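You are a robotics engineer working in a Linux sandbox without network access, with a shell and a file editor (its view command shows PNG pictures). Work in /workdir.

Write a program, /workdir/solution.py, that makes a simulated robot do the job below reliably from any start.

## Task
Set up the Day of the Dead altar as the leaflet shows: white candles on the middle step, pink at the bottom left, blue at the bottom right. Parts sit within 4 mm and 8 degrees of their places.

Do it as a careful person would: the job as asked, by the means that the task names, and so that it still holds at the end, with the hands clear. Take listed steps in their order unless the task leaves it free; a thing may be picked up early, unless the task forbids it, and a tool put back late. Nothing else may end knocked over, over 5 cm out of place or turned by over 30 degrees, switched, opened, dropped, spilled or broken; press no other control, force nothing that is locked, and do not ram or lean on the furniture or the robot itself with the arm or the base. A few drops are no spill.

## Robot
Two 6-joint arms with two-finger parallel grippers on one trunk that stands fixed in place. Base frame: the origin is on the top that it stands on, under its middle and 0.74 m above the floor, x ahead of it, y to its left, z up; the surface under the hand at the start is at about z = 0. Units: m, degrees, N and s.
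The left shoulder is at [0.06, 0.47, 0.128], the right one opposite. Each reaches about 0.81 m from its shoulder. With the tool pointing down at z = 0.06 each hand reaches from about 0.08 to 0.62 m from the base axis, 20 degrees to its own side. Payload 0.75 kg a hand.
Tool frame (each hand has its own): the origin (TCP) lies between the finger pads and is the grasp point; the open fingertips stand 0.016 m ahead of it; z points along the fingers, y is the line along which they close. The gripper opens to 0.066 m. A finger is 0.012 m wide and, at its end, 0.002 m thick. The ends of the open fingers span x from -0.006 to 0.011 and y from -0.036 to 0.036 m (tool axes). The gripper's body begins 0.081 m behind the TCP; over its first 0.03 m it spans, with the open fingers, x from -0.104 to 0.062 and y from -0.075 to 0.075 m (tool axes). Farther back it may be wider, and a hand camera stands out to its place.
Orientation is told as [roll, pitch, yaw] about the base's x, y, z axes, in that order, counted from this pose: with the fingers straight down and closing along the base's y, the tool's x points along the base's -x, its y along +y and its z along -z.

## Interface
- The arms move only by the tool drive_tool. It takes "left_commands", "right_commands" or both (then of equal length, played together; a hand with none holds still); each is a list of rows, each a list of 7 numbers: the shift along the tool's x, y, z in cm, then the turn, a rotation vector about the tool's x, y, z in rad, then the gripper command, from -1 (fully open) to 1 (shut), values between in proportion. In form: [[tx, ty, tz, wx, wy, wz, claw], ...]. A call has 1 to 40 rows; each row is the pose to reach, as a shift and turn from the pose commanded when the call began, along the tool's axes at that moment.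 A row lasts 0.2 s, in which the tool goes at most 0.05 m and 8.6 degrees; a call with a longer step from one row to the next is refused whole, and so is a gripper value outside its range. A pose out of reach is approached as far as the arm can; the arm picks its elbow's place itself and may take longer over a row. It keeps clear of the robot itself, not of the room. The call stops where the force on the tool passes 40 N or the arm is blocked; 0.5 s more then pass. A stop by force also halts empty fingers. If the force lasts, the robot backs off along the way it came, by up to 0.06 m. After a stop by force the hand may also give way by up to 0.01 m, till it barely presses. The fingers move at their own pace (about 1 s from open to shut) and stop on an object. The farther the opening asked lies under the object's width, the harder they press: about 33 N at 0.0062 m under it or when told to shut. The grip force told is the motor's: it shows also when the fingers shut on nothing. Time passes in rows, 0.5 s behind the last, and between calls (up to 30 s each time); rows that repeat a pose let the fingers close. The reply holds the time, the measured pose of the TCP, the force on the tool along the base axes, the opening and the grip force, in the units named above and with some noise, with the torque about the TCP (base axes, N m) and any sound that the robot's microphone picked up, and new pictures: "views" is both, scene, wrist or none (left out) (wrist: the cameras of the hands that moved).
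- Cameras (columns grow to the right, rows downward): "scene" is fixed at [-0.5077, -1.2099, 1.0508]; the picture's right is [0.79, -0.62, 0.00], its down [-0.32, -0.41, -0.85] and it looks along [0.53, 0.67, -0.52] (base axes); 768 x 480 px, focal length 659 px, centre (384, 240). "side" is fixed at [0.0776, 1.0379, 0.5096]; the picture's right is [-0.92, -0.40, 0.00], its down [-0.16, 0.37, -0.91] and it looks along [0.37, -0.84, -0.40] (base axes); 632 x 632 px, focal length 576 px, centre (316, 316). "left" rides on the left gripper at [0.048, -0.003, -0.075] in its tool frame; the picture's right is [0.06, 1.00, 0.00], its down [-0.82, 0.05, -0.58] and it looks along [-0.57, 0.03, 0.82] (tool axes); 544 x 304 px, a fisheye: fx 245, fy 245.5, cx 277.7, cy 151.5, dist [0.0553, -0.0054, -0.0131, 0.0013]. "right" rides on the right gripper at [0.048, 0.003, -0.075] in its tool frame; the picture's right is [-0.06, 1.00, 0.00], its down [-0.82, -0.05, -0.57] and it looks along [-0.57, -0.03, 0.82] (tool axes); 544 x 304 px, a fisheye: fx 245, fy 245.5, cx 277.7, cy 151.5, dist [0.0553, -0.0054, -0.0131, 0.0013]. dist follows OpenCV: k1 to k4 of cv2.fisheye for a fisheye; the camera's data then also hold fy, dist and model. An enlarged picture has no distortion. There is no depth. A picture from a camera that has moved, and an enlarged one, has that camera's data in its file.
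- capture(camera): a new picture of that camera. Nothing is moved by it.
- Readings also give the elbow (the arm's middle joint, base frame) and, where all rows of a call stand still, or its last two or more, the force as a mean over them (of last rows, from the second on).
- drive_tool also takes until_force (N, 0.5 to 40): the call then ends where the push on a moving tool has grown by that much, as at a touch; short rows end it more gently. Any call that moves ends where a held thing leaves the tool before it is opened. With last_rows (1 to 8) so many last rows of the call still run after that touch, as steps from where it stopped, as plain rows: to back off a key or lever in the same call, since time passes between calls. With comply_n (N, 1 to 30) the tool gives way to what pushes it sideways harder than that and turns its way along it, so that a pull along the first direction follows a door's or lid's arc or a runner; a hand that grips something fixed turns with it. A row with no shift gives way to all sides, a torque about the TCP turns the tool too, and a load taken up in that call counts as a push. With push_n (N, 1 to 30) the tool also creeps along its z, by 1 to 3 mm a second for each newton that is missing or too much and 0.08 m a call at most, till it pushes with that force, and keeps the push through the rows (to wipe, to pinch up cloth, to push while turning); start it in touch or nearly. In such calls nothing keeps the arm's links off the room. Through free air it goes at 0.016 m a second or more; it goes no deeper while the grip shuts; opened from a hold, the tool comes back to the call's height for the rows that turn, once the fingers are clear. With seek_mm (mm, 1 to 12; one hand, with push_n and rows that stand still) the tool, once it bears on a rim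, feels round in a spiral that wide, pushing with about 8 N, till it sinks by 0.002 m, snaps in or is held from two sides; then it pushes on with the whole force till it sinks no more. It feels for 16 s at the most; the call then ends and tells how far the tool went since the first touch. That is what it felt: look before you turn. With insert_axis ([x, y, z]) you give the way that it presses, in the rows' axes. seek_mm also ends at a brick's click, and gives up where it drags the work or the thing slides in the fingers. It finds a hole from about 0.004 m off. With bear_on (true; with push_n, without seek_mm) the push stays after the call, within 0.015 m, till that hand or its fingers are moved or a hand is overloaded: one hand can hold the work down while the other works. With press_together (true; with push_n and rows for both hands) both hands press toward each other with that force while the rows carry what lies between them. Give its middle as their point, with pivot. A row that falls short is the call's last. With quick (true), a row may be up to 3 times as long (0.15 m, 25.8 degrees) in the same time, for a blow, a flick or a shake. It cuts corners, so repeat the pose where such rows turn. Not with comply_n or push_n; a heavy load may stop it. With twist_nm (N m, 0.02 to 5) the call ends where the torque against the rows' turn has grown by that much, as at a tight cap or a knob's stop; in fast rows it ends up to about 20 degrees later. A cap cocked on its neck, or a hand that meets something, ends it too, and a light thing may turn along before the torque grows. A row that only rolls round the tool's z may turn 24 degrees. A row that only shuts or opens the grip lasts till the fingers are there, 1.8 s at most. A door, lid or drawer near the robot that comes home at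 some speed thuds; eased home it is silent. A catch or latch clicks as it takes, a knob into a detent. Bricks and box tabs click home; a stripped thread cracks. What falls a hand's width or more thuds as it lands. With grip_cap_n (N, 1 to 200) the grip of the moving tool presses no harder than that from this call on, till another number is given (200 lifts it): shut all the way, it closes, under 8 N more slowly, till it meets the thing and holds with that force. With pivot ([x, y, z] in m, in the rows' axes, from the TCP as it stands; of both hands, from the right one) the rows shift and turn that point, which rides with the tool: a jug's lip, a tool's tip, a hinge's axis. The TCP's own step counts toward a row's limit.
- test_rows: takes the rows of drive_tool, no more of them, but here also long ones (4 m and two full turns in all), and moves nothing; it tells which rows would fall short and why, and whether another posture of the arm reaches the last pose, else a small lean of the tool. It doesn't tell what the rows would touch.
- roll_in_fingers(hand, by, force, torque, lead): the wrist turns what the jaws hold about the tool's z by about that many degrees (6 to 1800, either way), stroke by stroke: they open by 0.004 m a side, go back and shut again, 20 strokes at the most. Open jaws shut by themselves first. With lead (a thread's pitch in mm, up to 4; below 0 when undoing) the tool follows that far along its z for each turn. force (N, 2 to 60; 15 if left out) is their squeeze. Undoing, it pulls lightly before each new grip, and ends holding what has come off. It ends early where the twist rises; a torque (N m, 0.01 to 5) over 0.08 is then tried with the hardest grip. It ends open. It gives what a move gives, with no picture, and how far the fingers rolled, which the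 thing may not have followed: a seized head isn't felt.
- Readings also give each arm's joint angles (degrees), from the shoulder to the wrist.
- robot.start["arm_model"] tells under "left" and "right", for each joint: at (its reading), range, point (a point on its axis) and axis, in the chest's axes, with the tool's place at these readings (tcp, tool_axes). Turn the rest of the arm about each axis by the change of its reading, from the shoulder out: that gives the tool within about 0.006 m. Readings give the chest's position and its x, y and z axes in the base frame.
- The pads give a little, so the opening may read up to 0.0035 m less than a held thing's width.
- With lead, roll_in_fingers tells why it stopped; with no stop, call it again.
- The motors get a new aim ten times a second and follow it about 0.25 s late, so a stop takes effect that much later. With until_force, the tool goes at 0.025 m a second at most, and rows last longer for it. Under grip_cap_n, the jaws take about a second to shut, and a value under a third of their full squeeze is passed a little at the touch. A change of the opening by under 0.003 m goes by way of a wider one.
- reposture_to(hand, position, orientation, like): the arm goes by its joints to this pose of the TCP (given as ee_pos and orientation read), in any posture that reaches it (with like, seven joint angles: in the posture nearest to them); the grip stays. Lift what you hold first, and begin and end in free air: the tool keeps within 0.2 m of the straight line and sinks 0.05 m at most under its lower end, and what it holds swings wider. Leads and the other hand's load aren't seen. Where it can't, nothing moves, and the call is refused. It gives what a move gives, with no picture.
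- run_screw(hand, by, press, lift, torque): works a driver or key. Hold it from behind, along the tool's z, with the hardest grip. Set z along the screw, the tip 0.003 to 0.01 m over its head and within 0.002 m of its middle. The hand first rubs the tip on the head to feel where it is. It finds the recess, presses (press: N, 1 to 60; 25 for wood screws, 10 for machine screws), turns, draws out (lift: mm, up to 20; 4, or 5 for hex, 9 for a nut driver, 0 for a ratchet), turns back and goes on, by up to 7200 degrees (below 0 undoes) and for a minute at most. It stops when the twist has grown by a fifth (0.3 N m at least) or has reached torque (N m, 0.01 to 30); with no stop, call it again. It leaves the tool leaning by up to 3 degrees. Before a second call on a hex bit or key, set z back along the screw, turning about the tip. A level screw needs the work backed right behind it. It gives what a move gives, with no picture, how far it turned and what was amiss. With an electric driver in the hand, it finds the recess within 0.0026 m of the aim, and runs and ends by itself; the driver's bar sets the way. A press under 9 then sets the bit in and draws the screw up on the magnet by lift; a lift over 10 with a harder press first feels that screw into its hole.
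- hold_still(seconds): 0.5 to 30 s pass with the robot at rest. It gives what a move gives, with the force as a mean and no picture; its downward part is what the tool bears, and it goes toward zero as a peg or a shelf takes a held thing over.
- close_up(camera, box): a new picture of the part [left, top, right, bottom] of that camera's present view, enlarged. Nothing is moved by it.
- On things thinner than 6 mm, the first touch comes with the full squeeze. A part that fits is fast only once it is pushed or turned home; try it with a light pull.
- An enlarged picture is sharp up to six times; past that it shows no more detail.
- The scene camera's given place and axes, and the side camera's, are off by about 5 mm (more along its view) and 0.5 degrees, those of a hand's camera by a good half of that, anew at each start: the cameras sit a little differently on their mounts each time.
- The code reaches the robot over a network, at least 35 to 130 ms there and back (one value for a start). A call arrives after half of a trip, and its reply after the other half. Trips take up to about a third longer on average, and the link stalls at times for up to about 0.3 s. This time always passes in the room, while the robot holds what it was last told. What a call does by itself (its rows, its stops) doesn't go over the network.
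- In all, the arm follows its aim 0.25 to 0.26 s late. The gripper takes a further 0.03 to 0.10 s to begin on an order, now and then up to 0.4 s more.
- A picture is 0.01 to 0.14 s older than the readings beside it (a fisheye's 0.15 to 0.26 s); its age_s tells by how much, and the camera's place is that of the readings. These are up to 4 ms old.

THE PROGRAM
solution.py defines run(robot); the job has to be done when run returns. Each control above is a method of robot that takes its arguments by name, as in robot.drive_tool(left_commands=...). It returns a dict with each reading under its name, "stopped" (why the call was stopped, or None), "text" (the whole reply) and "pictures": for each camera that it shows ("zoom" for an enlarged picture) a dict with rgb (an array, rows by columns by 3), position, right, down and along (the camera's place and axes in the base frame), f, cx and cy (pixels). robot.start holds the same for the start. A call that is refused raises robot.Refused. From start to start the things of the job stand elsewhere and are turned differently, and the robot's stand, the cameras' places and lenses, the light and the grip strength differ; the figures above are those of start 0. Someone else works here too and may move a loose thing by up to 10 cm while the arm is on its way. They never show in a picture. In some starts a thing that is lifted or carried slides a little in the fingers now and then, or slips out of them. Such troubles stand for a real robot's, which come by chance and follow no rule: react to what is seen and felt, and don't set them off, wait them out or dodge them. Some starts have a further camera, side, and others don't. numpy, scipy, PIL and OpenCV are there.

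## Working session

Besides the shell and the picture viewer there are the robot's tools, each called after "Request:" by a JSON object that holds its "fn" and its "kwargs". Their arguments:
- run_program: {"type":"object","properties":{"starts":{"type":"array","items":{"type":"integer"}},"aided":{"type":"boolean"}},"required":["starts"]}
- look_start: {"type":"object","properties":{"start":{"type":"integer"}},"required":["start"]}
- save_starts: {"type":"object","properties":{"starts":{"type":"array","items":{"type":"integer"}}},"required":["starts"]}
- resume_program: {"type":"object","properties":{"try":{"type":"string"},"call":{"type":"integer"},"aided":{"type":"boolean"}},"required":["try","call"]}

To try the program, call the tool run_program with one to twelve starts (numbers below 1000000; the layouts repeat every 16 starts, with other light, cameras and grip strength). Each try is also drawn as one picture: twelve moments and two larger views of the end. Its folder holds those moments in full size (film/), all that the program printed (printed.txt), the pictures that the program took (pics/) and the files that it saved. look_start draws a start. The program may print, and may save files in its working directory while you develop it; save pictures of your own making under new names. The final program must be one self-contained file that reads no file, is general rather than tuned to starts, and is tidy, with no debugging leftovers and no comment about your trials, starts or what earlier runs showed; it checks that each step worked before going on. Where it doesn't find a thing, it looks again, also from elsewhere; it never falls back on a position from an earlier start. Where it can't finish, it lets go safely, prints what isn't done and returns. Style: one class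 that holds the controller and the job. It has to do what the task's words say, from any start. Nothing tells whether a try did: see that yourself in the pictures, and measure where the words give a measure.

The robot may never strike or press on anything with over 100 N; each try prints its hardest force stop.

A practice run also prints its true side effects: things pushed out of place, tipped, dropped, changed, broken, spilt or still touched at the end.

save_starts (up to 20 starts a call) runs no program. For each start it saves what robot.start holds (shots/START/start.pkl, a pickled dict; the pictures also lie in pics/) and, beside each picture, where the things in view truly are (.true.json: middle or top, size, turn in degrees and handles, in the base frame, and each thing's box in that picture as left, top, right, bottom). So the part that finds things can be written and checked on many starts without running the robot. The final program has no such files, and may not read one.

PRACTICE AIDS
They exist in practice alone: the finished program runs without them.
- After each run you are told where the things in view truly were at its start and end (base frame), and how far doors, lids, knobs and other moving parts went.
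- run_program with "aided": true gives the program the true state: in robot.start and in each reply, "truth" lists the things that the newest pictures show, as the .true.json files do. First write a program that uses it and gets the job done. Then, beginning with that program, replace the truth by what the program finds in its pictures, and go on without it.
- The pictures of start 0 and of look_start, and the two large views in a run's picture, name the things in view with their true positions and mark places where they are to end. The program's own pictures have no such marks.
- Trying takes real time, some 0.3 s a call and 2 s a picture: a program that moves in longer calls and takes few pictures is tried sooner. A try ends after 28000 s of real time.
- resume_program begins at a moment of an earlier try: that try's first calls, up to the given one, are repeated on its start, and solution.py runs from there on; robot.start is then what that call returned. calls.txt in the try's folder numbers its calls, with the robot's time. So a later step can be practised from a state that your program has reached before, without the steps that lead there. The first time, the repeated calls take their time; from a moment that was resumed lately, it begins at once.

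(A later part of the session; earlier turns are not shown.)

```bash
cd /workdir/dev; cat src/p5_planning.py
```

```text
    def vantage(self, arm, points, distances, slope, eyes=(), ghosts=(), subject=None):
        """Joint angles from which a hand's camera has a free view of points, near a slope and across earlier eyes' views."""
        centre = points.mean(0)
        azimuth, slant, distance, roll = combos(around(16), np.arange(0, 73, 12) * DEG, distances, around(8))
        sights = shift(*centre) @ turn("z", azimuth) @ turn("y", slant) @ turn("z", roll) @ DOWN @ shift(z=-distance)
        joints, able = self.reach(arm, sights @ turn("y", GAZE) @ shift(*-arm.mount[:3, 3]))
        cost = (700 * abs(slant - slope * DEG) + distance + .3 * norm((joints - self.joints(arm)) * TRAVEL, axis=1)
                + 60 * abs(joints[:, 3]))[able]
        joints, sights, other = joints[able], sights[able], self.other(arm)
        screens = self.others(subject) + self.stand() + list(ghosts[-5:] or self.links(other, self.joints(other), other.width))
        for point in points:
            offsets = sights[:, :3, 3] - point
            cost += 1500 / len(points) * (cast(screens, point, unit(offsets))[0] < norm(offsets, axis=1))
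        if len(eyes):
            cost += 500 * np.max((sights[:, :3, 2] @ unit(centre - eyes).T) ** 2, 1)
        room = self.obstacles(arm, ghosts=ghosts), hand_beads(OPEN), max(self.floor, 60)
        for batch in np.array_split(joints[cost.argsort()], len(cost) // 100 + 1):
            free = batch[self.clearance(arm, batch, *room, limit=2 * SAFE) > (SAFE if self.floor else 1.7 * SAFE)]
            if len(free):
                return free[0]
        raise RuntimeError("no view for the %s arm" % arm.name)

    def look(self, arm, window=WIDE, rough=False):
        view = self.picture(arm.name, window)
        self.register(view, rough)
        return view

    def look_from(self, arm, joints, window=WIDE, rough=False):
        arm.opening = OPEN
        self.travel(arm, joints)
        return self.look(arm, window, rough)

    # -------------------------------------------------------------- planning

    @staticmethod
    @cache
    def grasps(kind):
        """The ways in which a hand can hold a part, in groups of one width: tool poses in the part's frame."""
        groups, skin = [], cKDTree(SHAPES[kind].skin)
        for point, yaw, slants, width, bite, handicap in GRASPS[family(kind)]:
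            slant, tilt, flip = combos(slants, range(-100, 101, 10), (0, 180) if point[1] else [0])
            tools = (shift(*point) @ turn("z", yaw * DEG) @ turn("x", slant * DEG) @ turn("y", tilt * DEG)
                     @ turn("z", flip * DEG) @ DOWN @ shift(-PADS[0], 0, bite - 16))
            opening = min(width + 16, 58)
            hand = hand_beads(opening)
            tools = tools[(skin.query(apply(tools, hand[:, :3]))[0] - hand[:, 3]).min(1) > 1.5]
            cost = handicap + 4 * np.arccos(-tools[:, 2, 2].clip(-1, 1)) ** 2
            groups.append(Record(tools=symmetries(kind)[:, None] @ tools, cost=cost, width=width, opening=opening))
        return groups

    @staticmethod
    def stages(tools, rise):
        """Tool poses, those on the ways back from them and up from them, and last the one where the way in begins."""
        back = tools @ shift(z=-BACK)
        return np.stack([tools, tools @ shift(z=-BACK / 2), back, shift(z=rise / 2) @ tools, shift(z=rise) @ tools,
                         shift(z=35) @ back])

    def ease(self, arm, tools, obstacles, opening, rise):
        """How well an arm can take hold or let go at tool poses, back off from them and rise over them; -inf if not."""
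        joints = self.reach(arm, self.stages(tools, rise))[0].reshape(6, -1, 6)
        spare = np.minimum(joints - JOINT_LOW, JOINT_HIGH - joints).min((0, 2)) / DEG
        room = np.where((spare > 4) & (np.ptp(joints, axis=0).max(1) < 1), ROOMY, 0.)
        for stage in joints:
            room[room > 2] = np.minimum(room[room > 2], self.clearance(
                arm, stage[room > 2], obstacles, hand_beads(opening), limit=ROOMY, tips=3))
        score = -80 / np.maximum(room, 1) - 40 / np.clip(spare, 1, 30) - joints[0, :, 3] ** 2 - joints[0, :, 5] ** 2 / 4
        return np.where(room > 2, score, -np.inf).reshape(tools.shape[:-2])

    def settings(self, arm, part, task, tools, opening):
        """For grasps of a part: the tool poses at which it is let go at its goal, and how well the arm manages them."""
        drop = np.maximum(task.depth + 14 - apply(tools, PADS)[..., 2], 0) * (task.depth > 40)
        poses = shift(z=drop) @ task.goal @ tools
        return poses, self.ease(arm, poses, self.obstacles(ignored=[part]), opening, task.depth - drop + 20)

    def transfer(self, part, task, direct=False):
        """The best arm, grasp and tool poses for taking a part to its goal, if need be by way of the other hand."""
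        obstacles, best = self.obstacles(ignored=[part]), Record(score=-np.inf)
        for group in self.grasps(part.kind):
            for arm in self.arms:
                take = self.ease(arm, part.pose @ group.tools, obstacles, group.opening, RISE)
                usable = np.isfinite(take.max(0))
                if usable.any():
                    take, tools = take[:, usable], group.tools[:, usable]
                    places, leave = self.settings(arm, part, task, tools, group.opening)
                    onward = leave.max(0) if direct else np.maximum(leave.max(0), DETOUR.get(family(part.kind), -60))
                    scores = take.max(0) + onward - group.cost[usable] + self.random.normal(0, self.whim, usable.sum())
                    if scores.max() > best.score:
                        index = scores.argmax()
                        best = Record(score=scores.max(), part=part, arm=arm, group=group,
                                      grip=inv(tools[take[:, index].argmax(), index]),
                                      place=places[leave[:, index].argmax(), index],
                                      direct=onward[index] == leave[:, index].max())
        return best

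    def meeting(self, giver, task):
        """Where a hand offers what it holds to the other one, and how that one takes it."""
        part, taker, options = giver.held, self.other(giver), []
        own = hand_beads(giver.width + 14)
        holder = apply(inv(giver.grip) @ shift(z=[0, -BACK]), own[:, :3]).reshape(-1, 3)
        for group in self.grasps(part.kind):
            worth = np.maximum(self.settings(taker, part, task, group.tools, group.opening)[1].max(0), -50) - group.cost
            hand = hand_beads(group.opening)
            for tool, value in zip(group.tools.reshape(-1, 4, 4), np.tile(worth, len(group.tools))):
                gap = (cdist(apply(tool, hand[:, :3]), holder) - hand[:, 3:] - np.tile(own[:, 3], 2)).min()
                if gap > 2.5:
                    options.append((value - 40 / min(gap, 12), tool, group))
        obstacles = self.obstacles(ignored=[part])
        spots = self.random.uniform((120, -160, 180), (330, 160, 380), (3000, 3))
        poses = twist(np.c_[spots, Rotation.random(len(spots), self.random).as_rotvec()]) @ shift(*-part.shape.centre)
        poses = poses[obstacles.query(spots)[0] > part.shape.radius + SAFE]
        for _, tool, group in sorted(options, key=lambda option: -option[0])[:30]:
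            scores = (self.ease(giver, poses @ inv(giver.grip), obstacles, OPEN, 0) - poses[:, 2, 3] / 100
                      + self.ease(taker, poses @ tool, obstacles, OPEN, 0))
            for pose in poses[np.argsort(-scores)[:min(5, np.isfinite(scores).sum())]]:
                offer = self.reach(giver, pose @ inv(giver.grip))[0]
                ahead = self.obstacles(ignored=self.things, ghosts=self.links(giver, offer, 0)[:3])
                if self.clearance(taker, self.reach(taker, self.stages(pose @ tool, 0))[0], ahead, hand_beads(0)).min() > 12:
                    return offer, Record(part=part, arm=taker, group=group, grip=inv(tool))
        raise RuntimeError("no way to pass the %s to the other hand" % part.kind)
```

```bash
cd /workdir/dev; cat src/p6_handling.py src/p7_job.py; cat tail.py
```

```text
    # -------------------------------------------------------------- handling

    def post_watch(self, arm, part, task, tools):
        """Takes the other hand out of an arm's way, to where its camera will see the part over its goal."""
        joints = self.reach(arm, np.array(tools))[0]
        ghosts = [link for stage in joints for link in self.links(arm, stage, 40)]
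        foot = part.shape.corners[part.shape.corners[:, 2] < 25]
        points = apply(shift(z=task.depth + np.array([4, 30])) @ task.goal, foot[::len(foot) // 4 + 1]).reshape(-1, 3)
        watcher = self.other(arm)
        watcher.opening = OPEN
        distances = np.add((230, 290, 360, 450), 90 * (part.kind == "arch"))
        self.travel(watcher, self.vantage(watcher, points, distances, 50, [(tools[-1] @ arm.mount)[:3, 3]], ghosts, part))

    def measure(self, arm, views, spread):
        """Finds how a part sits in the fingers."""
        part = arm.held
        part.pose = self.tool(arm) @ arm.grip
        before = arm.grip  #D
        quality, covariance = fit(views, part, self.others(part), np.multiply((3, 1, 3, 3, 6, 3), spread),
                                  (8, 4, 2, 1)[spread < 1:], self.tool(arm) @ shift(*PADS))
        self.log("  measure", quality, untwist(shift(*-PADS) @ inv(self.tool(arm)) @ part.pose @ inv(before) @ shift(*PADS)) / [1, 1, 1, DEG, DEG, DEG], views, part)  #D
        if not quality > .4:
            raise RuntimeError("the %s is not seen in the fingers" % part.kind)
        arm.grip = inv(self.tool(arm)) @ part.pose

    def close_on(self, plan):
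        """Goes in along the fingers and shuts them on a part."""
        arm, part, tool = plan.arm, plan.part, plan.part.pose @ inv(plan.grip)
        self.glide(arm, tool @ shift(z=-BACK), tool)
        self.log("  at grasp", untwist(inv(tool) @ self.tool(arm)) / [1, 1, 1, DEG, DEG, DEG])  #D
        self.set_jaws(arm, 0, grip_cap_n=4 if part.kind == "tamal" else 25)
        self.log("  width", arm.width, plan.group.width)  #D
        if arm.width < .7 or abs(arm.width + 2 - plan.group.width) > 7:
            raise RuntimeError("the fingers missed the %s" % part.kind)
        arm.held, arm.held_width, part.placed = part, arm.width, False
        arm.grip = inv(self.tool(arm)) @ part.pose
        arm.grip[1, 3] -= apply(arm.grip @ inv(plan.grip), PADS)[1]

    def let_go(self, arm):
        """Opens the fingers a little and backs off along them."""
        arm.held = None
        self.set_jaws(arm, min(arm.width + 16, OPEN))
        self.glide(arm, *self.stages(self.tool(arm), 0)[[2, 5]])

    def pick_up(self, plan):
        arm, part = plan.arm, plan.part
        arm.opening = plan.group.opening
        self.travel(arm, self.reach(arm, self.stages(part.pose @ inv(plan.grip), 0)[-1])[0])
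        before = part.pose  #D
        views = [self.look(arm)]
        quality = fit(views, part, self.others(part), (3, 3, 1, 1, 1, 3), (6, 3, 1.5), shift(*middle(part)))[0]
        self.log("  before grasp", quality, middle(part) - apply(before, part.shape.centre), views, part)  #D
        if not quality > .45:
            raise RuntimeError("the %s is no longer where it was" % part.kind)
        self.close_on(plan)
        self.glide(arm, shift(z=RISE) @ self.tool(arm), pace=6)

    def hand_over(self, giver, task):
        """Passes a part to the other hand, which takes it as it suits the goal."""
        offer, plan = self.meeting(giver, task)
        taker = plan.arm
        self.travel(taker, HOME)
        self.travel(giver, offer)
        taker.opening = plan.group.opening
        self.travel(taker, self.reach(taker, plan.part.pose @ inv(plan.grip) @ shift(z=-BACK))[0])
        self.measure(giver, [self.look(arm) for arm in self.arms], 1)
        self.close_on(plan)
        self.let_go(giver)
        self.travel(giver, HOME)
        return taker

    def best_setting(self, arm, task):
        """The tool pose at which a hand best lets go of what it holds, and how well it manages it."""
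        poses, scores = self.settings(arm, arm.held, task, symmetries(arm.held.kind) @ inv(arm.grip), arm.width + 16)
        return poses[scores.argmax()], scores.max()

    def put_down(self, arm, task, tool):
        """Brings a part over its goal, corrects by what both hands' cameras see, and lowers it till it sits."""
        part, seat = arm.held, tool @ arm.grip
        rim = task.depth - (seat - task.goal)[2, 3]
        feet = np.array([(0, y, 0) for y in ((-120, 120) if part.kind == "arch" else [0])])
        self.travel(arm, self.reach(arm, shift(z=rim + 20) @ tool)[0])
        self.measure(arm, [self.look(arm), self.look(self.other(arm), NEAR)], 1)
        for attempt in range(6):
            hover = shift(z=rim + 5) @ seat
            self.glide(arm, hover @ inv(arm.grip), pace=4)
            self.measure(arm, [self.look(arm), self.look(self.other(arm), NEAR)], .4)
            self.settle(arm, hover @ inv(arm.grip), apply(arm.grip, feet), .45 if part.kind in HOLES else .8)
            self.dip(arm, apply(part.pose, feet.mean(0)), 11)
            height = (part.pose - seat)[2, 3]
            self.log("  dipped", height - rim, apply(part.pose, feet) - apply(seat, feet))  #D
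            if rim > 5 and height < rim - 2:
                self.glide(arm, shift(z=-4) @ seat @ inv(arm.grip), pace=3)
                height = (part.pose - seat)[2, 3]
                self.log("  lowered", apply(part.pose, feet) - apply(seat, feet))  #D
            if height < max(1.6, rim / 2):
                return self.let_go(arm)
        raise RuntimeError("the %s does not go in" % part.kind)

    def dip(self, arm, point, depth):
        """Lowers a point of the hand by the shoulder alone, so that the other joints' friction keeps it on its line."""
        step = np.eye(6)[1] * depth / norm((point - arm.base[:3, 3])[:2])
        self.follow(arm, arm.aim + arm.offsets + np.outer(eased(5), step))

    def move(self, plan, task):
        """Takes a part to its goal."""
        arm, part = plan.arm, plan.part
        tools = [*self.stages(part.pose @ inv(plan.grip), RISE)[[0, 4, 5]]]
        self.log("move", part.kind, arm.name, plan.score, plan.direct, middle(part), np.arccos(-plan.grip[2, 2]) / DEG)  #D
        if plan.direct:
            self.post_watch(arm, part, task, tools + [*self.stages(plan.place, RISE)[[5, 4, 0]]])
        else:
            self.travel(self.other(arm), HOME)
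        self.pick_up(plan)
        tool = plan.place @ plan.grip @ inv(arm.grip)
        if not plan.direct:
            for _ in range(3):
                arm = self.hand_over(arm, task)
                tool, score = self.best_setting(arm, task)
                if score > -50:
                    break
            self.post_watch(arm, part, task, [*self.stages(tool, RISE)[[5, 4, 0]]])
        self.put_down(arm, task, tool)
        views = [self.look(arm), self.look(self.other(arm), NEAR)]
        part.pose = shift(z=(task.goal - part.pose)[2, 3]) @ part.pose
        quality = fit(views, part, self.others(part), (3, 3, 4, 4, 4, 4), (6, 3, 1.5))[0]
        self.log("  placed", quality, (part.pose - task.goal)[:3, 3], part.pose[:2, 2] / DEG, views, part)  #D
        part.placed = True

    # -------------------------------------------------------------- the job

    def calibrate_arms(self):
        """Finds the altar, and from several views of it the true build of each arm."""
        for arm in self.arms:
            self.anchor(arm)
            self.glide(arm, shift(z=max(0, 340 - self.tool(arm)[2, 3])) @ self.tool(arm), pace=20)
        for arm in self.arms:
            self.travel(arm, HOME)
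        for arm in self.arms:
            self.travel(arm, self.vantage(arm, np.array([[*MIDDLE, 0.]]), (410, 460, 520), 0))
            if self.altar is None:
                view, altar = self.picture(arm.name, WIDE), thing("altar", shift(MIDDLE[0] - 137, MIDDLE[1]))
                altar.pose = search([view], altar, scatter(altar, 220, 10, range(-20, 21, 5)), 9)
                self.altar, self.things = altar, [altar]
            views = [self.look(arm, rough=True)]
            for slope in (20, 45, 30, 45):
                eyes = [view.pose[:3, 3] for view in views]
                views.append(self.look_from(arm, self.vantage(arm, middle(self.altar)[None] + 20 * UP, (370, 420), slope, eyes), NEAR, True))
            self.views += views
            self.views += self.scan(arm)
        self.recentre()

    def scan(self, arm):
        """Views of an arm's half of the table."""
        views = []
        for x, y in ((120, 60), (100, 280), (300, 520), (330, 290), (560, 480), (620, 250), (620, 20)):
            views.append(self.look_from(arm, self.vantage(arm, np.array([[x, y * arm.side, 1.]]), (410, 460, 520, 600), 0)))
        self.travel(arm, HOME)
        return views

    def take_stock(self):
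        for view in self.views:
            self.aim_view(view)
            self.balance(view)
        self.find_table()
        for kind, count in STOCK.items():
            if kind == "leaflet":
                self.find_leaflet()
            else:
                self.seek(kind, count, self.views)
        self.floor = 0

    def aim_task(self, task):
        """Sets a task's goal: on the altar, or on the part that an earlier step put there."""
        base = self.altar.pose
        if task.base is not None:
            under = self.tasks[task.base]
            base = shift(*(middle(under.part) - under.goal[:3, 3])[:2]) @ under.goal if under.part else under.goal
        task.goal = base @ shift(*task.spot)

    def parking(self, part):
        """Tasks that put a part on free places of the table, those in front of the altar first."""
        places = np.insert(area((0, -420), (420, 460), 20).reshape(-1, 2), 2, 10, 1)
        room = np.minimum(self.obstacles(ignored=[part]).query(places)[0] - part.shape.radius, 60)
        worth = 6 * room - norm(places - self.altar.pose[:3, 3], axis=1)
        worth[(room < 15) | (ground(self.others(part) + self.stand()[1:], places[:, :2]) > 0) | ~self.on_table(places, 110)] = -np.inf
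        rest = lying(part.shape) if part.kind == "marigold" else np.eye(4)
        for _ in range(8):
            place = places[worth.argmax()]
            if np.isfinite(worth.max()):
                for yaw in around(4)[:4 if part.kind == "marigold" else 1]:
                    yield Record(goal=shift(*place[:2]) @ turn("z", yaw) @ rest, depth=2)
            worth[norm(places - place, axis=1) < 110] = -np.inf

    def park(self, part):
        for task in self.parking(part):
            plan = self.transfer(part, task, direct=True)
            if plan.score > -60:
                self.move(plan, task)
                part.placed = False
                return

    def clear_back(self):
        """Brings forward the parts that would be hard to get at once the altar is set."""
        dressing = [thing(task.kind, task.goal) for task in self.tasks]
        for part in [item for item in self.things if family(item.kind) in GRASPS and family(item.kind) not in HOLES]:
            last = max(index for index, task in enumerate(self.tasks) if task.kind == part.kind)
            now, later = (max(np.max(self.ease(arm, part.pose @ group.tools, obstacles, group.opening, RISE) - group.cost)
                              for arm in self.arms for group in self.grasps(part.kind))
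                          for obstacles in [self.obstacles(ignored=[part], ghosts=ghosts) for ghosts in ([], dressing[:last])])
            self.log("back", part.kind, middle(part), now, later)  #D
            if later < now - 3:
                self.park(part)

    def work(self):
        self.calibrate_arms()
        self.take_stock()
        self.log("CHECKPOINT")  #D
        self.carry_on()

    def carry_on(self):
        for task in self.tasks:
            self.aim_task(task)
        if not self.tasks[0].part:
            try:
                self.clear_back()
            except RuntimeError as trouble:
                self.log("TROUBLE", trouble)
                for arm in self.arms:
                    if arm.opening == 0: self.let_go(arm)
        for task in self.tasks:
            if task.part: continue
            self.log("CHECKPOINT")  #D
            self.aim_task(task)
            plans = [self.transfer(part, task) for part in self.named(task.kind) if not part.placed]
            plan = max(plans + [Record(score=-999)], key=lambda plan: plan.score)
            if plan.score == -999:
                self.log("TROUBLE no plan", task.kind); continue
            try:
                self.move(plan, task)
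                task.part = plan.part
            except RuntimeError as trouble:
                self.log("TROUBLE", trouble)
                for arm in self.arms:
                    if arm.opening == 0: self.let_go(arm)


import pickle as _pickle, time as _time, traceback as _tb, os as _os
np.set_printoptions(precision=2, suppress=True, linewidth=220)


class _Pickler(_pickle.Pickler):
    def persistent_id(self, o):
        if isinstance(o, Record):
            for k, v in SHAPES.items():
                if v is o: return k


class _Unpickler(_pickle.Unpickler):
    def persistent_load(self, k): return SHAPES[k]


class _Proxy:
    def __init__(self, robot):
        self._r = robot; self.Refused = robot.Refused; self.start = robot.start; self.t = 0; self.notes = open('notes.txt', 'w'); self.snaps = open('snap.pkl', 'wb')
        self._f = open('log.pkl', 'wb'); self._put('start', {}, robot.start); self.n = 0; self.truth = robot.start.get('truth')

    def _put(self, name, kw, reply):
        r = dict(reply)
        if r.get('pictures'):
            r['pictures'] = {k: dict(p, rgb=cv2.imencode('.jpg', np.ascontiguousarray(p['rgb']), [cv2.IMWRITE_JPEG_QUALITY, 97, cv2.IMWRITE_JPEG_SAMPLING_FACTOR, cv2.IMWRITE_JPEG_SAMPLING_FACTOR_444])[1]) for k, p in r['pictures'].items()}
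        _pickle.dump((name, kw, r), self._f); self._f.flush()

    def note(self, A, *a):
        words = []; views = part = None
        for x in a:
            if isinstance(x, list) and x and hasattr(x[0], 'rgb'): views = x
            elif isinstance(x, Record): part = x
            else: words.append('%.2f' % x if isinstance(x, float) else str(x))
        print(self.n, '%.0f' % self.t, *words, file=self.notes, flush=True)
        slim = lambda V, keep: [Record(**{**vars(v), 'robot': None, 'depths': {}, **({} if keep else {'rgb': None})}) for v in V]
        if views:
            arms = [{k: v for k, v in vars(arm).items() if k != 'sightings'} for arm in A.arms]
            _Pickler(self.snaps).dump(dict(n=self.n, words=words, views=slim(views, 0), part=part, things=A.things, arms=arms, altar=A.altar, table=A.table)); self.snaps.flush()
        if a[0] == 'CHECKPOINT':
            with open('state%d.pkl' % self.n, 'wb') as f:
                _Pickler(f).dump({**vars(A), 'robot': None, 'views': [], 'cameras': {k: Record(**{**vars(c), 'lens': dict(c.lens, rgb=c.lens['rgb'][..., :0])}) for k, c in A.cameras.items()}})

    def __getattr__(self, name):
        def call(**kw):
            try:
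                r = getattr(self._r, name)(**kw)
            except self.Refused as e:
                self._put(name, kw, {'refused': str(e)}); self.n += 1
                raise
            self._put(name, kw, r); self.n += 1; self.t = r.get('time', self.t)
            head = r['text'].split('\n')[0]
            if name == 'drive_tool' and (not head.startswith('time') or 'sound' in r['text']): print(self.n, '  !!', r['text'].split('time:')[0][:300].strip(), [l for l in r['text'].split('\n') if 'sound' in l], file=self.notes)
            return r
        return call


def run(robot):
    t = _time.time(); cv2.setNumThreads(1); proxy = _Proxy(robot)
    try:
        if _RESUME:
            A = AltarSetter.__new__(AltarSetter); vars(A).update(_Unpickler(open(_RESUME, 'rb')).load()); A.robot = proxy
            A.carry_on()
        else:
            AltarSetter(proxy).work()
    except Exception:
        print(_tb.format_exc()); print('CRASH', _tb.format_exc(), file=proxy.notes, flush=True)
    print('real %.0f cpu %.0f' % (_time.time() - t, _time.process_time()))
```

```bash
cd /workdir/dev; cat src/p2_vision.py
```

```text
# ------------------------------------------------------------------ pictures

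GAZE = 13 * DEG  # angle between the fingers and the middle of a hand camera's free view
WIDE, NEAR = (.18, 0, .84, .5), (.28, 0, .74, .5)  # parts of a hand camera's picture
TONES = np.array([[1 / 3, 1, 0], [1 / 3, -1, 1], [1 / 3, 0, -1]])  # log colour to lightness, redness and yellowness
PALETTE = (  # colour, its mean tones beside the altar's white, and their spreads
    (TABLE, -.68, -.41, -.02, .14, .06, .04), (TABLE, -1.15, -.36, 0, .35, .07, .05),
    (WHITE, -.03, 0, 0, .15, .04, .04), (WAX, -.45, .03, .06, .25, .04, .05), (BEIGE, -.25, .03, .12, .15, .04, .03),
    (BLACK, -1.6, -.14, 0, .25, .1, .05), (BLACK, -1.5, 0, 0, .45, .07, .05),
    (WOOD, -.45, .12, .22, .15, .04, .04), (WOOD, -.76, .12, .25, .27, .04, .04),
    (STRAW, -.55, .11, .4, .25, .06, .06), (STRAW, -.98, .2, .46, .3, .06, .08), (CLAY, -1.05, .53, .29, .3, .08, .09),
    (ORANGE, -.76, .34, 1.05, .3, .12, .2), (ORANGE, -1.4, .54, .83, .35, .1, .17),
    (GREEN, -1.1, -.56, .42, .25, .11, .08), (OLIVE, -.98, -.11, .36, .3, .07, .09),
    (PINK, -.7, .74, -.36, .22, .12, .08), (BLUE, -.83, -.45, -.42, .22, .12, .08), (PURPLE, -.82, .31, -.66, .3, .1, .12))
LEVELS = np.arange(-3.2, .4, .045)


def colour_table():
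    """For every quantised log colour, the chance that it shows each colour of the palette."""
    tones = (box(LEVELS, LEVELS, LEVELS) @ TONES).astype("f4")
    table = np.zeros((WAX + 1, len(tones)), "f4")
    for colour, *numbers in PALETTE:
        error = (tones - np.float32(numbers[:3])) / np.float32(numbers[3:])
        table[colour] += (1 + dot(error, error) / 8) ** -5.5 / np.prod(numbers[3:])
    table /= table.sum(0) + 1
    table[WHITE], table[WAX] = table[WHITE] + table[WAX], table[WAX] + table[WHITE] / 2  # white in the shade looks like wax
    return table


SHARES = colour_table()


def thing(kind, pose, form=None):
    return Record(kind=kind, pose=pose, shape=form or SHAPES[kind], placed=False)


def middle(item):
    return apply(item.pose, item.shape.centre)


def project(view, points):
    """Pixel places and depths of points."""
    local = apply(inv(view.pose), points)
    return local[..., :2] / np.maximum(local[..., 2:], 1) * view.focal + view.centre, local[..., 2]


def rays(view, pixels):
    return unit(np.c_[(pixels - view.centre) / view.focal, np.ones(len(pixels))]) @ view.pose[:3, :3].T


def floor_spots(view, directions):
    """Where a view's rays meet the plane of the table top."""
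    return view.pose[:3, 3] + directions * view.pose[2, 3] / np.maximum(-directions[:, 2:], .01)


def framed(view, pixels, border=0):
    return ((pixels >= border) & (pixels <= np.subtract(view.rgb.shape[1::-1], border + 1))).all(-1)


def sample(image, pixels):
    return cv2.remap(image, np.clip(pixels, -9, 9999).astype("f4"), None, cv2.INTER_LINEAR,
                     borderMode=cv2.BORDER_REPLICATE)


def lattice(view, step):
    height, width = view.rgb.shape[:2]
    return np.stack(np.meshgrid(np.arange(0, width, step), np.arange(0, height, step)), -1) + (step - 1) / 2


def log_colour(rgb):
    return np.log(rgb + np.float32(10))


def share(view, rgb, colour):
    """The chance that pixel values of a view show a colour."""
    level = np.clip((log_colour(rgb) - view.white - LEVELS[0]) / (LEVELS[1] - LEVELS[0]) + .5, 0, len(LEVELS) - 1)
    return SHARES[colour, level.astype(int) @ len(LEVELS) ** np.array([2, 1, 0])]


def cast(things, eye, directions):
    """Distance along each ray to the first thing that it meets, and that thing's colour."""
    depth, colour = np.full(len(directions), np.inf), np.full(len(directions), TABLE)
    for item in things:
        origin, local = apply(inv(item.pose), eye), directions @ item.pose[:3, :3]
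        offsets = item.shape.centres - origin
        close = dot(offsets, offsets) - np.maximum(local @ offsets.T, 0) ** 2 < item.shape.radii ** 2
        for index in np.flatnonzero(close.any(0)):
            piece, rows = item.shape.pieces[index], np.flatnonzero(close[:, index])
            rate = local[rows] @ piece.planes[:, :3].T + 1e-12
            reach = -(piece.planes[:, :3] @ origin + piece.planes[:, 3]) / rate
            enter = np.where(rate < 0, reach, -np.inf).max(1)
            hit = (enter > 0) & (enter < np.minimum(np.where(rate > 0, reach, np.inf).min(1), depth[rows]))
            depth[rows[hit]], colour[rows[hit]] = enter[hit], piece.colour
    return depth, colour


def ground(things, places):
    """The height of the highest of things over places on the table."""
    eye = UP * 1e6
    directions = unit(np.insert(places.reshape(-1, 2), 2, 0, 1) - eye)
    return np.maximum(eye[2] + cast(things, eye, directions)[0] * directions[:, 2], 0).reshape(places.shape[:-1])


def depth_map(view, things):
    """A coarse map of the distances to things, with zeros where the robot shows."""
    pixels = lattice(view, 8)
    directions, maps = rays(view, pixels.reshape(-1, 2)), []
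    for key, group in [("robot", view.robot)] + [(item.pose.tobytes(), [item]) for item in things]:
        if key not in view.depths:
            depth = np.minimum(cast(group, view.pose[:3, 3], directions)[0], 9999).reshape(pixels.shape[:2]).astype("f4")
            view.depths[key] = cv2.erode(depth * (depth > 9000), None) if key == "robot" else depth
        maps.append(view.depths[key])
    return np.min(maps, 0)


def contour(view, item, limit):
    """A thing's contour from a view's place: points, directions along and out of it, and colours, in its own frame."""
    eye, edges = apply(inv(item.pose), view.pose[:3, 3]), item.shape.edges
    sight = eye - edges[:, 0]
    chosen = np.flatnonzero(dot(edges[:, 2], sight) * dot(edges[:, 3], sight) < 0)
    chosen = chosen[::len(chosen) // limit + 1]
    edges, colours, sight = edges[chosen], item.shape.colours[chosen], sight[chosen]
    outward = unit(np.cross(edges[:, 1], sight))
    outward *= np.sign(dot(outward, edges[:, 2] + edges[:, 3]))[:, None]
    gap = np.maximum(2.5 * norm(sight, axis=1, keepdims=True) / view.focal, 1)
    depth, beside = cast([item], view.pose[:3, 3], unit(outward * gap - sight) @ item.pose[:3, :3].T)
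    free = (beside != colours) & (depth > norm(sight, axis=1) - 3 * gap[:, 0])
    return edges[free, 0], unit(edges[free, 1]), (outward * gap)[free], colours[free]


def outline(view, item, others):
    """The part of a thing's contour that a view shows: its own points, pixels, outward normals and colours."""
    points, along, outward, colours = contour(view, item, 700)
    eye, placed = view.pose[:3, 3], apply(item.pose, np.stack([points, points + along / 9, points + outward, points - outward]))
    pixels, depth = project(view, placed)
    normals = unit((pixels[1] - pixels[0])[:, ::-1] * (1, -1))
    normals *= np.sign(dot(normals, pixels[2] - pixels[0]))[:, None]
    shown = framed(view, pixels[0], 4) & (depth[0] > 15)
    hiding, behind = cast(others + view.robot, eye, unit(placed[2:, shown].reshape(-1, 3) - eye))
    shown[shown] = ((hiding.reshape(2, -1).min(0) > norm(placed[0, shown] - eye, axis=1) - .5)
                    & (behind[:shown.sum()] != colours[shown]))
    return points[shown], pixels[0, shown], normals[shown], colours[shown]


def search(views, item, poses, blur):
    """The one of many poses near a thing's own at which its contour best follows the views' blurred colours."""
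    scores = np.zeros(len(poses))
    for view in views:
        points, _, outward, colours = contour(view, item, 160)
        width = blur * view.focal / norm(middle(item) - view.pose[:3, 3])
        for colour in set(colours):
            image = cv2.GaussianBlur(share(view, view.rgb, colour), (0, 0), width * .7)
            inner, outer = [project(view, apply(poses, (points + side * blur * unit(outward))[colours == colour]))[0]
                            for side in (-1, 1)]
            scores += ((sample(image, inner) - sample(image, outer)) * framed(view, outer)).sum(1)
    return poses[scores.argmax()]


def scatter(item, reach, step, yaws):
    """Poses of a thing shifted over the table and turned about its middle."""
    x, y, yaw = combos(*[np.arange(-reach, reach + 1, step)] * 2, np.array(yaws) * DEG)
    pivot = shift(*middle(item))
    return shift(x, y) @ pivot @ turn("z", yaw) @ inv(pivot) @ item.pose


def match(view, item, others, reach):
    """Seeks the picture's edges within reach of a thing's outline. Each one found is a plane through the camera."""
    points, pixels, normals, colours = outline(view, item, others)
    if len(points) < 8:
        return None
    grain = np.median(project(view, apply(item.pose, points))[1]) / view.focal
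    stride = max(.5, reach / grain / 40)
    steps = np.arange(-8 - int(max(reach / grain, 2) / stride), 1) * stride
    steps = np.r_[steps, -steps[-2::-1]]
    spots, aside = pixels[:, None] + normals[:, None] * steps[:, None], normals[:, None, ::-1] * (1, -1)
    rgb = np.mean([sample(view.rgb, spots + aside * side) for side in (-1, 0, 1)], 0)
    own = share(view, rgb, colours[:, None])
    own = (own[:, :-3] + own[:, 3:]) / 2
    slope = norm(rgb[:, 8:-4] + rgb[:, 7:-5] - rgb[:, 5:-7] - rgb[:, 4:-8], axis=2)
    before, peak, after = slope[:, :-2], slope[:, 1:-1], slope[:, 2:]
    score = ((peak >= before) & (peak > after)) * peak / (peak + 25) * (own[:, :-11] - .8 * own[:, 11:])
    rows, best = np.arange(len(points)), (score * np.exp(-(steps[7:-7] / steps[-1]) ** 2)).argmax(1)
    before, peak, after = before[rows, best], peak[rows, best], after[rows, best]
    offset = steps[7:-7][best] + stride / 2 * (before - after) / np.minimum(before - 2 * peak + after, -1e-6)
    found = score[rows, best] > .1
    edge, aside = (pixels + normals * offset[:, None])[found], aside[found, 0]
    planes = unit(np.cross(rays(view, edge + aside), rays(view, edge)))
    return Record(points=points[found], planes=planes, levels=planes @ view.pose[:3, 3], sought=len(points),
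                  noise=np.hypot(.4 * grain, np.where(np.isin(colours[found], (ORANGE, PURPLE)), .8, item.shape.rough)),
                  weight=np.full(found.sum(), 1 / (3 + len(points) / 60)))


def fit(views, item, others, spread, reaches=(6, 3, 1.5), pivot=None):
    """Moves a thing onto its outline in the views, by about spread (shifts and degrees in pivot's frame) at the most.

    Returns the share of the outline that the pictures bear out, and the covariance of the move.
    """
    stiffness = np.diag((np.multiply(spread, (1, 1, 1, DEG, DEG, DEG))) ** -2)
    pivot = shift(*item.pose[:3, 3]) if pivot is None else pivot
    start, step = inv(pivot) @ item.pose, np.zeros(6)
    for reach in reaches:
        matches = [found for found in (match(view, item, others, reach) for view in views) if found]
        if not matches:
            return np.nan, inv(stiffness)
        points, planes, levels, noise, weight = [np.concatenate([getattr(found, name) for found in matches])
                                                 for name in ("points", "planes", "levels", "noise", "weight")]
        planes, levels = planes @ pivot[:3, :3], levels - planes @ pivot[:3, 3]
        for scale in np.linspace(reach / 2, reach / 5, 5):
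            placed = apply(twist(step) @ start, points)
            error = dot(placed, planes) - levels
            rates = np.c_[planes, np.cross(placed - step[:3], planes)]
            weighted = rates.T * weight / noise ** 2 / (1 + error ** 2 / (scale ** 2 + noise ** 2)) ** 2
            information = weighted @ rates + stiffness * (1 + scale ** 2)
            step -= np.linalg.solve(information, weighted @ error + stiffness @ step * (1 + scale ** 2))
        item.pose = pivot @ twist(step) @ start
    return (np.abs(error) < .5 + 2 * noise).sum() / sum(found.sought for found in matches), inv(information)


def votes(views, things, points, colour):
    """How much the views that can see a grid of points show a colour there."""
    tally, total = np.zeros(points.shape[:2], "f4"), .1
    for view in views:
        pixels, ahead = project(view, points)
        offsets = points - view.pose[:3, 3]
        distance = np.sqrt(dot(offsets, offsets))
        nearest = cv2.remap(depth_map(view, things), np.float32((pixels - 3.5) / 8), None, cv2.INTER_NEAREST)
        seen = (ahead > 15) & (nearest > distance - 3)
        weight = seen * np.minimum(view.focal / distance, 1)
        tally[seen] += weight[seen] * share(view, sample(view.rgb, pixels)[seen], colour)
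        total += weight
    return np.float32(tally / total)


def sweep(views, form, rest, things, places, heights, yaws):
    """How well a shape that rests on a grid of places explains the views' colours, and at which yaw."""
    step = places[0, 1, 0] - places[0, 0, 0]
    corners = apply(rest, form.corners)
    half = int((norm(corners[:, :2], axis=1).max() + 15) / step)
    cells = np.stack(np.meshgrid(*[np.arange(-half, half + 1) * step] * 2), -1)
    cuts = {}
    for level in corners[:, 2].max() * np.array([.1, .8] if rest[2, 2] > .99 else [.3, .6]):
        local = apply(inv(rest), np.dstack([cells, np.full(cells.shape[:2], level)]))
        for piece in form.pieces:
            inside = (local @ piece.planes[:, :3].T + piece.planes[:, 3]).max(2) < step / 2 - 1.5
            if inside.any():
                cuts[level, piece.colour] = cuts.get((level, piece.colour), False) | inside
    away = cv2.distanceTransform(np.uint8(~np.any(list(cuts.values()), 0)), cv2.DIST_L2, 3) * step
    band = (away > 4) & (away < 10 + step)
    scores, total = np.zeros((len(yaws),) + heights.shape, "f4"), 0
    for (level, colour), inside in cuts.items():
        tally, weight = votes(views, things, np.dstack([places, heights + level]), colour), np.sqrt(inside.sum())
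        kernel, total = weight * (inside / inside.sum() - band / band.sum()), total + weight
        for score, yaw in zip(scores, yaws):
            turned = cv2.warpAffine(kernel, cv2.getRotationMatrix2D((half, half), -yaw / DEG, 1), kernel.shape)
            score += cv2.filter2D(tally, -1, turned, borderType=cv2.BORDER_REPLICATE)
    return scores.max(0) / total, yaws[scores.argmax(0)]


def area(low, high, step):
    """A grid of places on the table."""
    return np.stack(np.meshgrid(np.arange(low[0], high[0], step), np.arange(low[1], high[1], step)), -1).astype(float)
```

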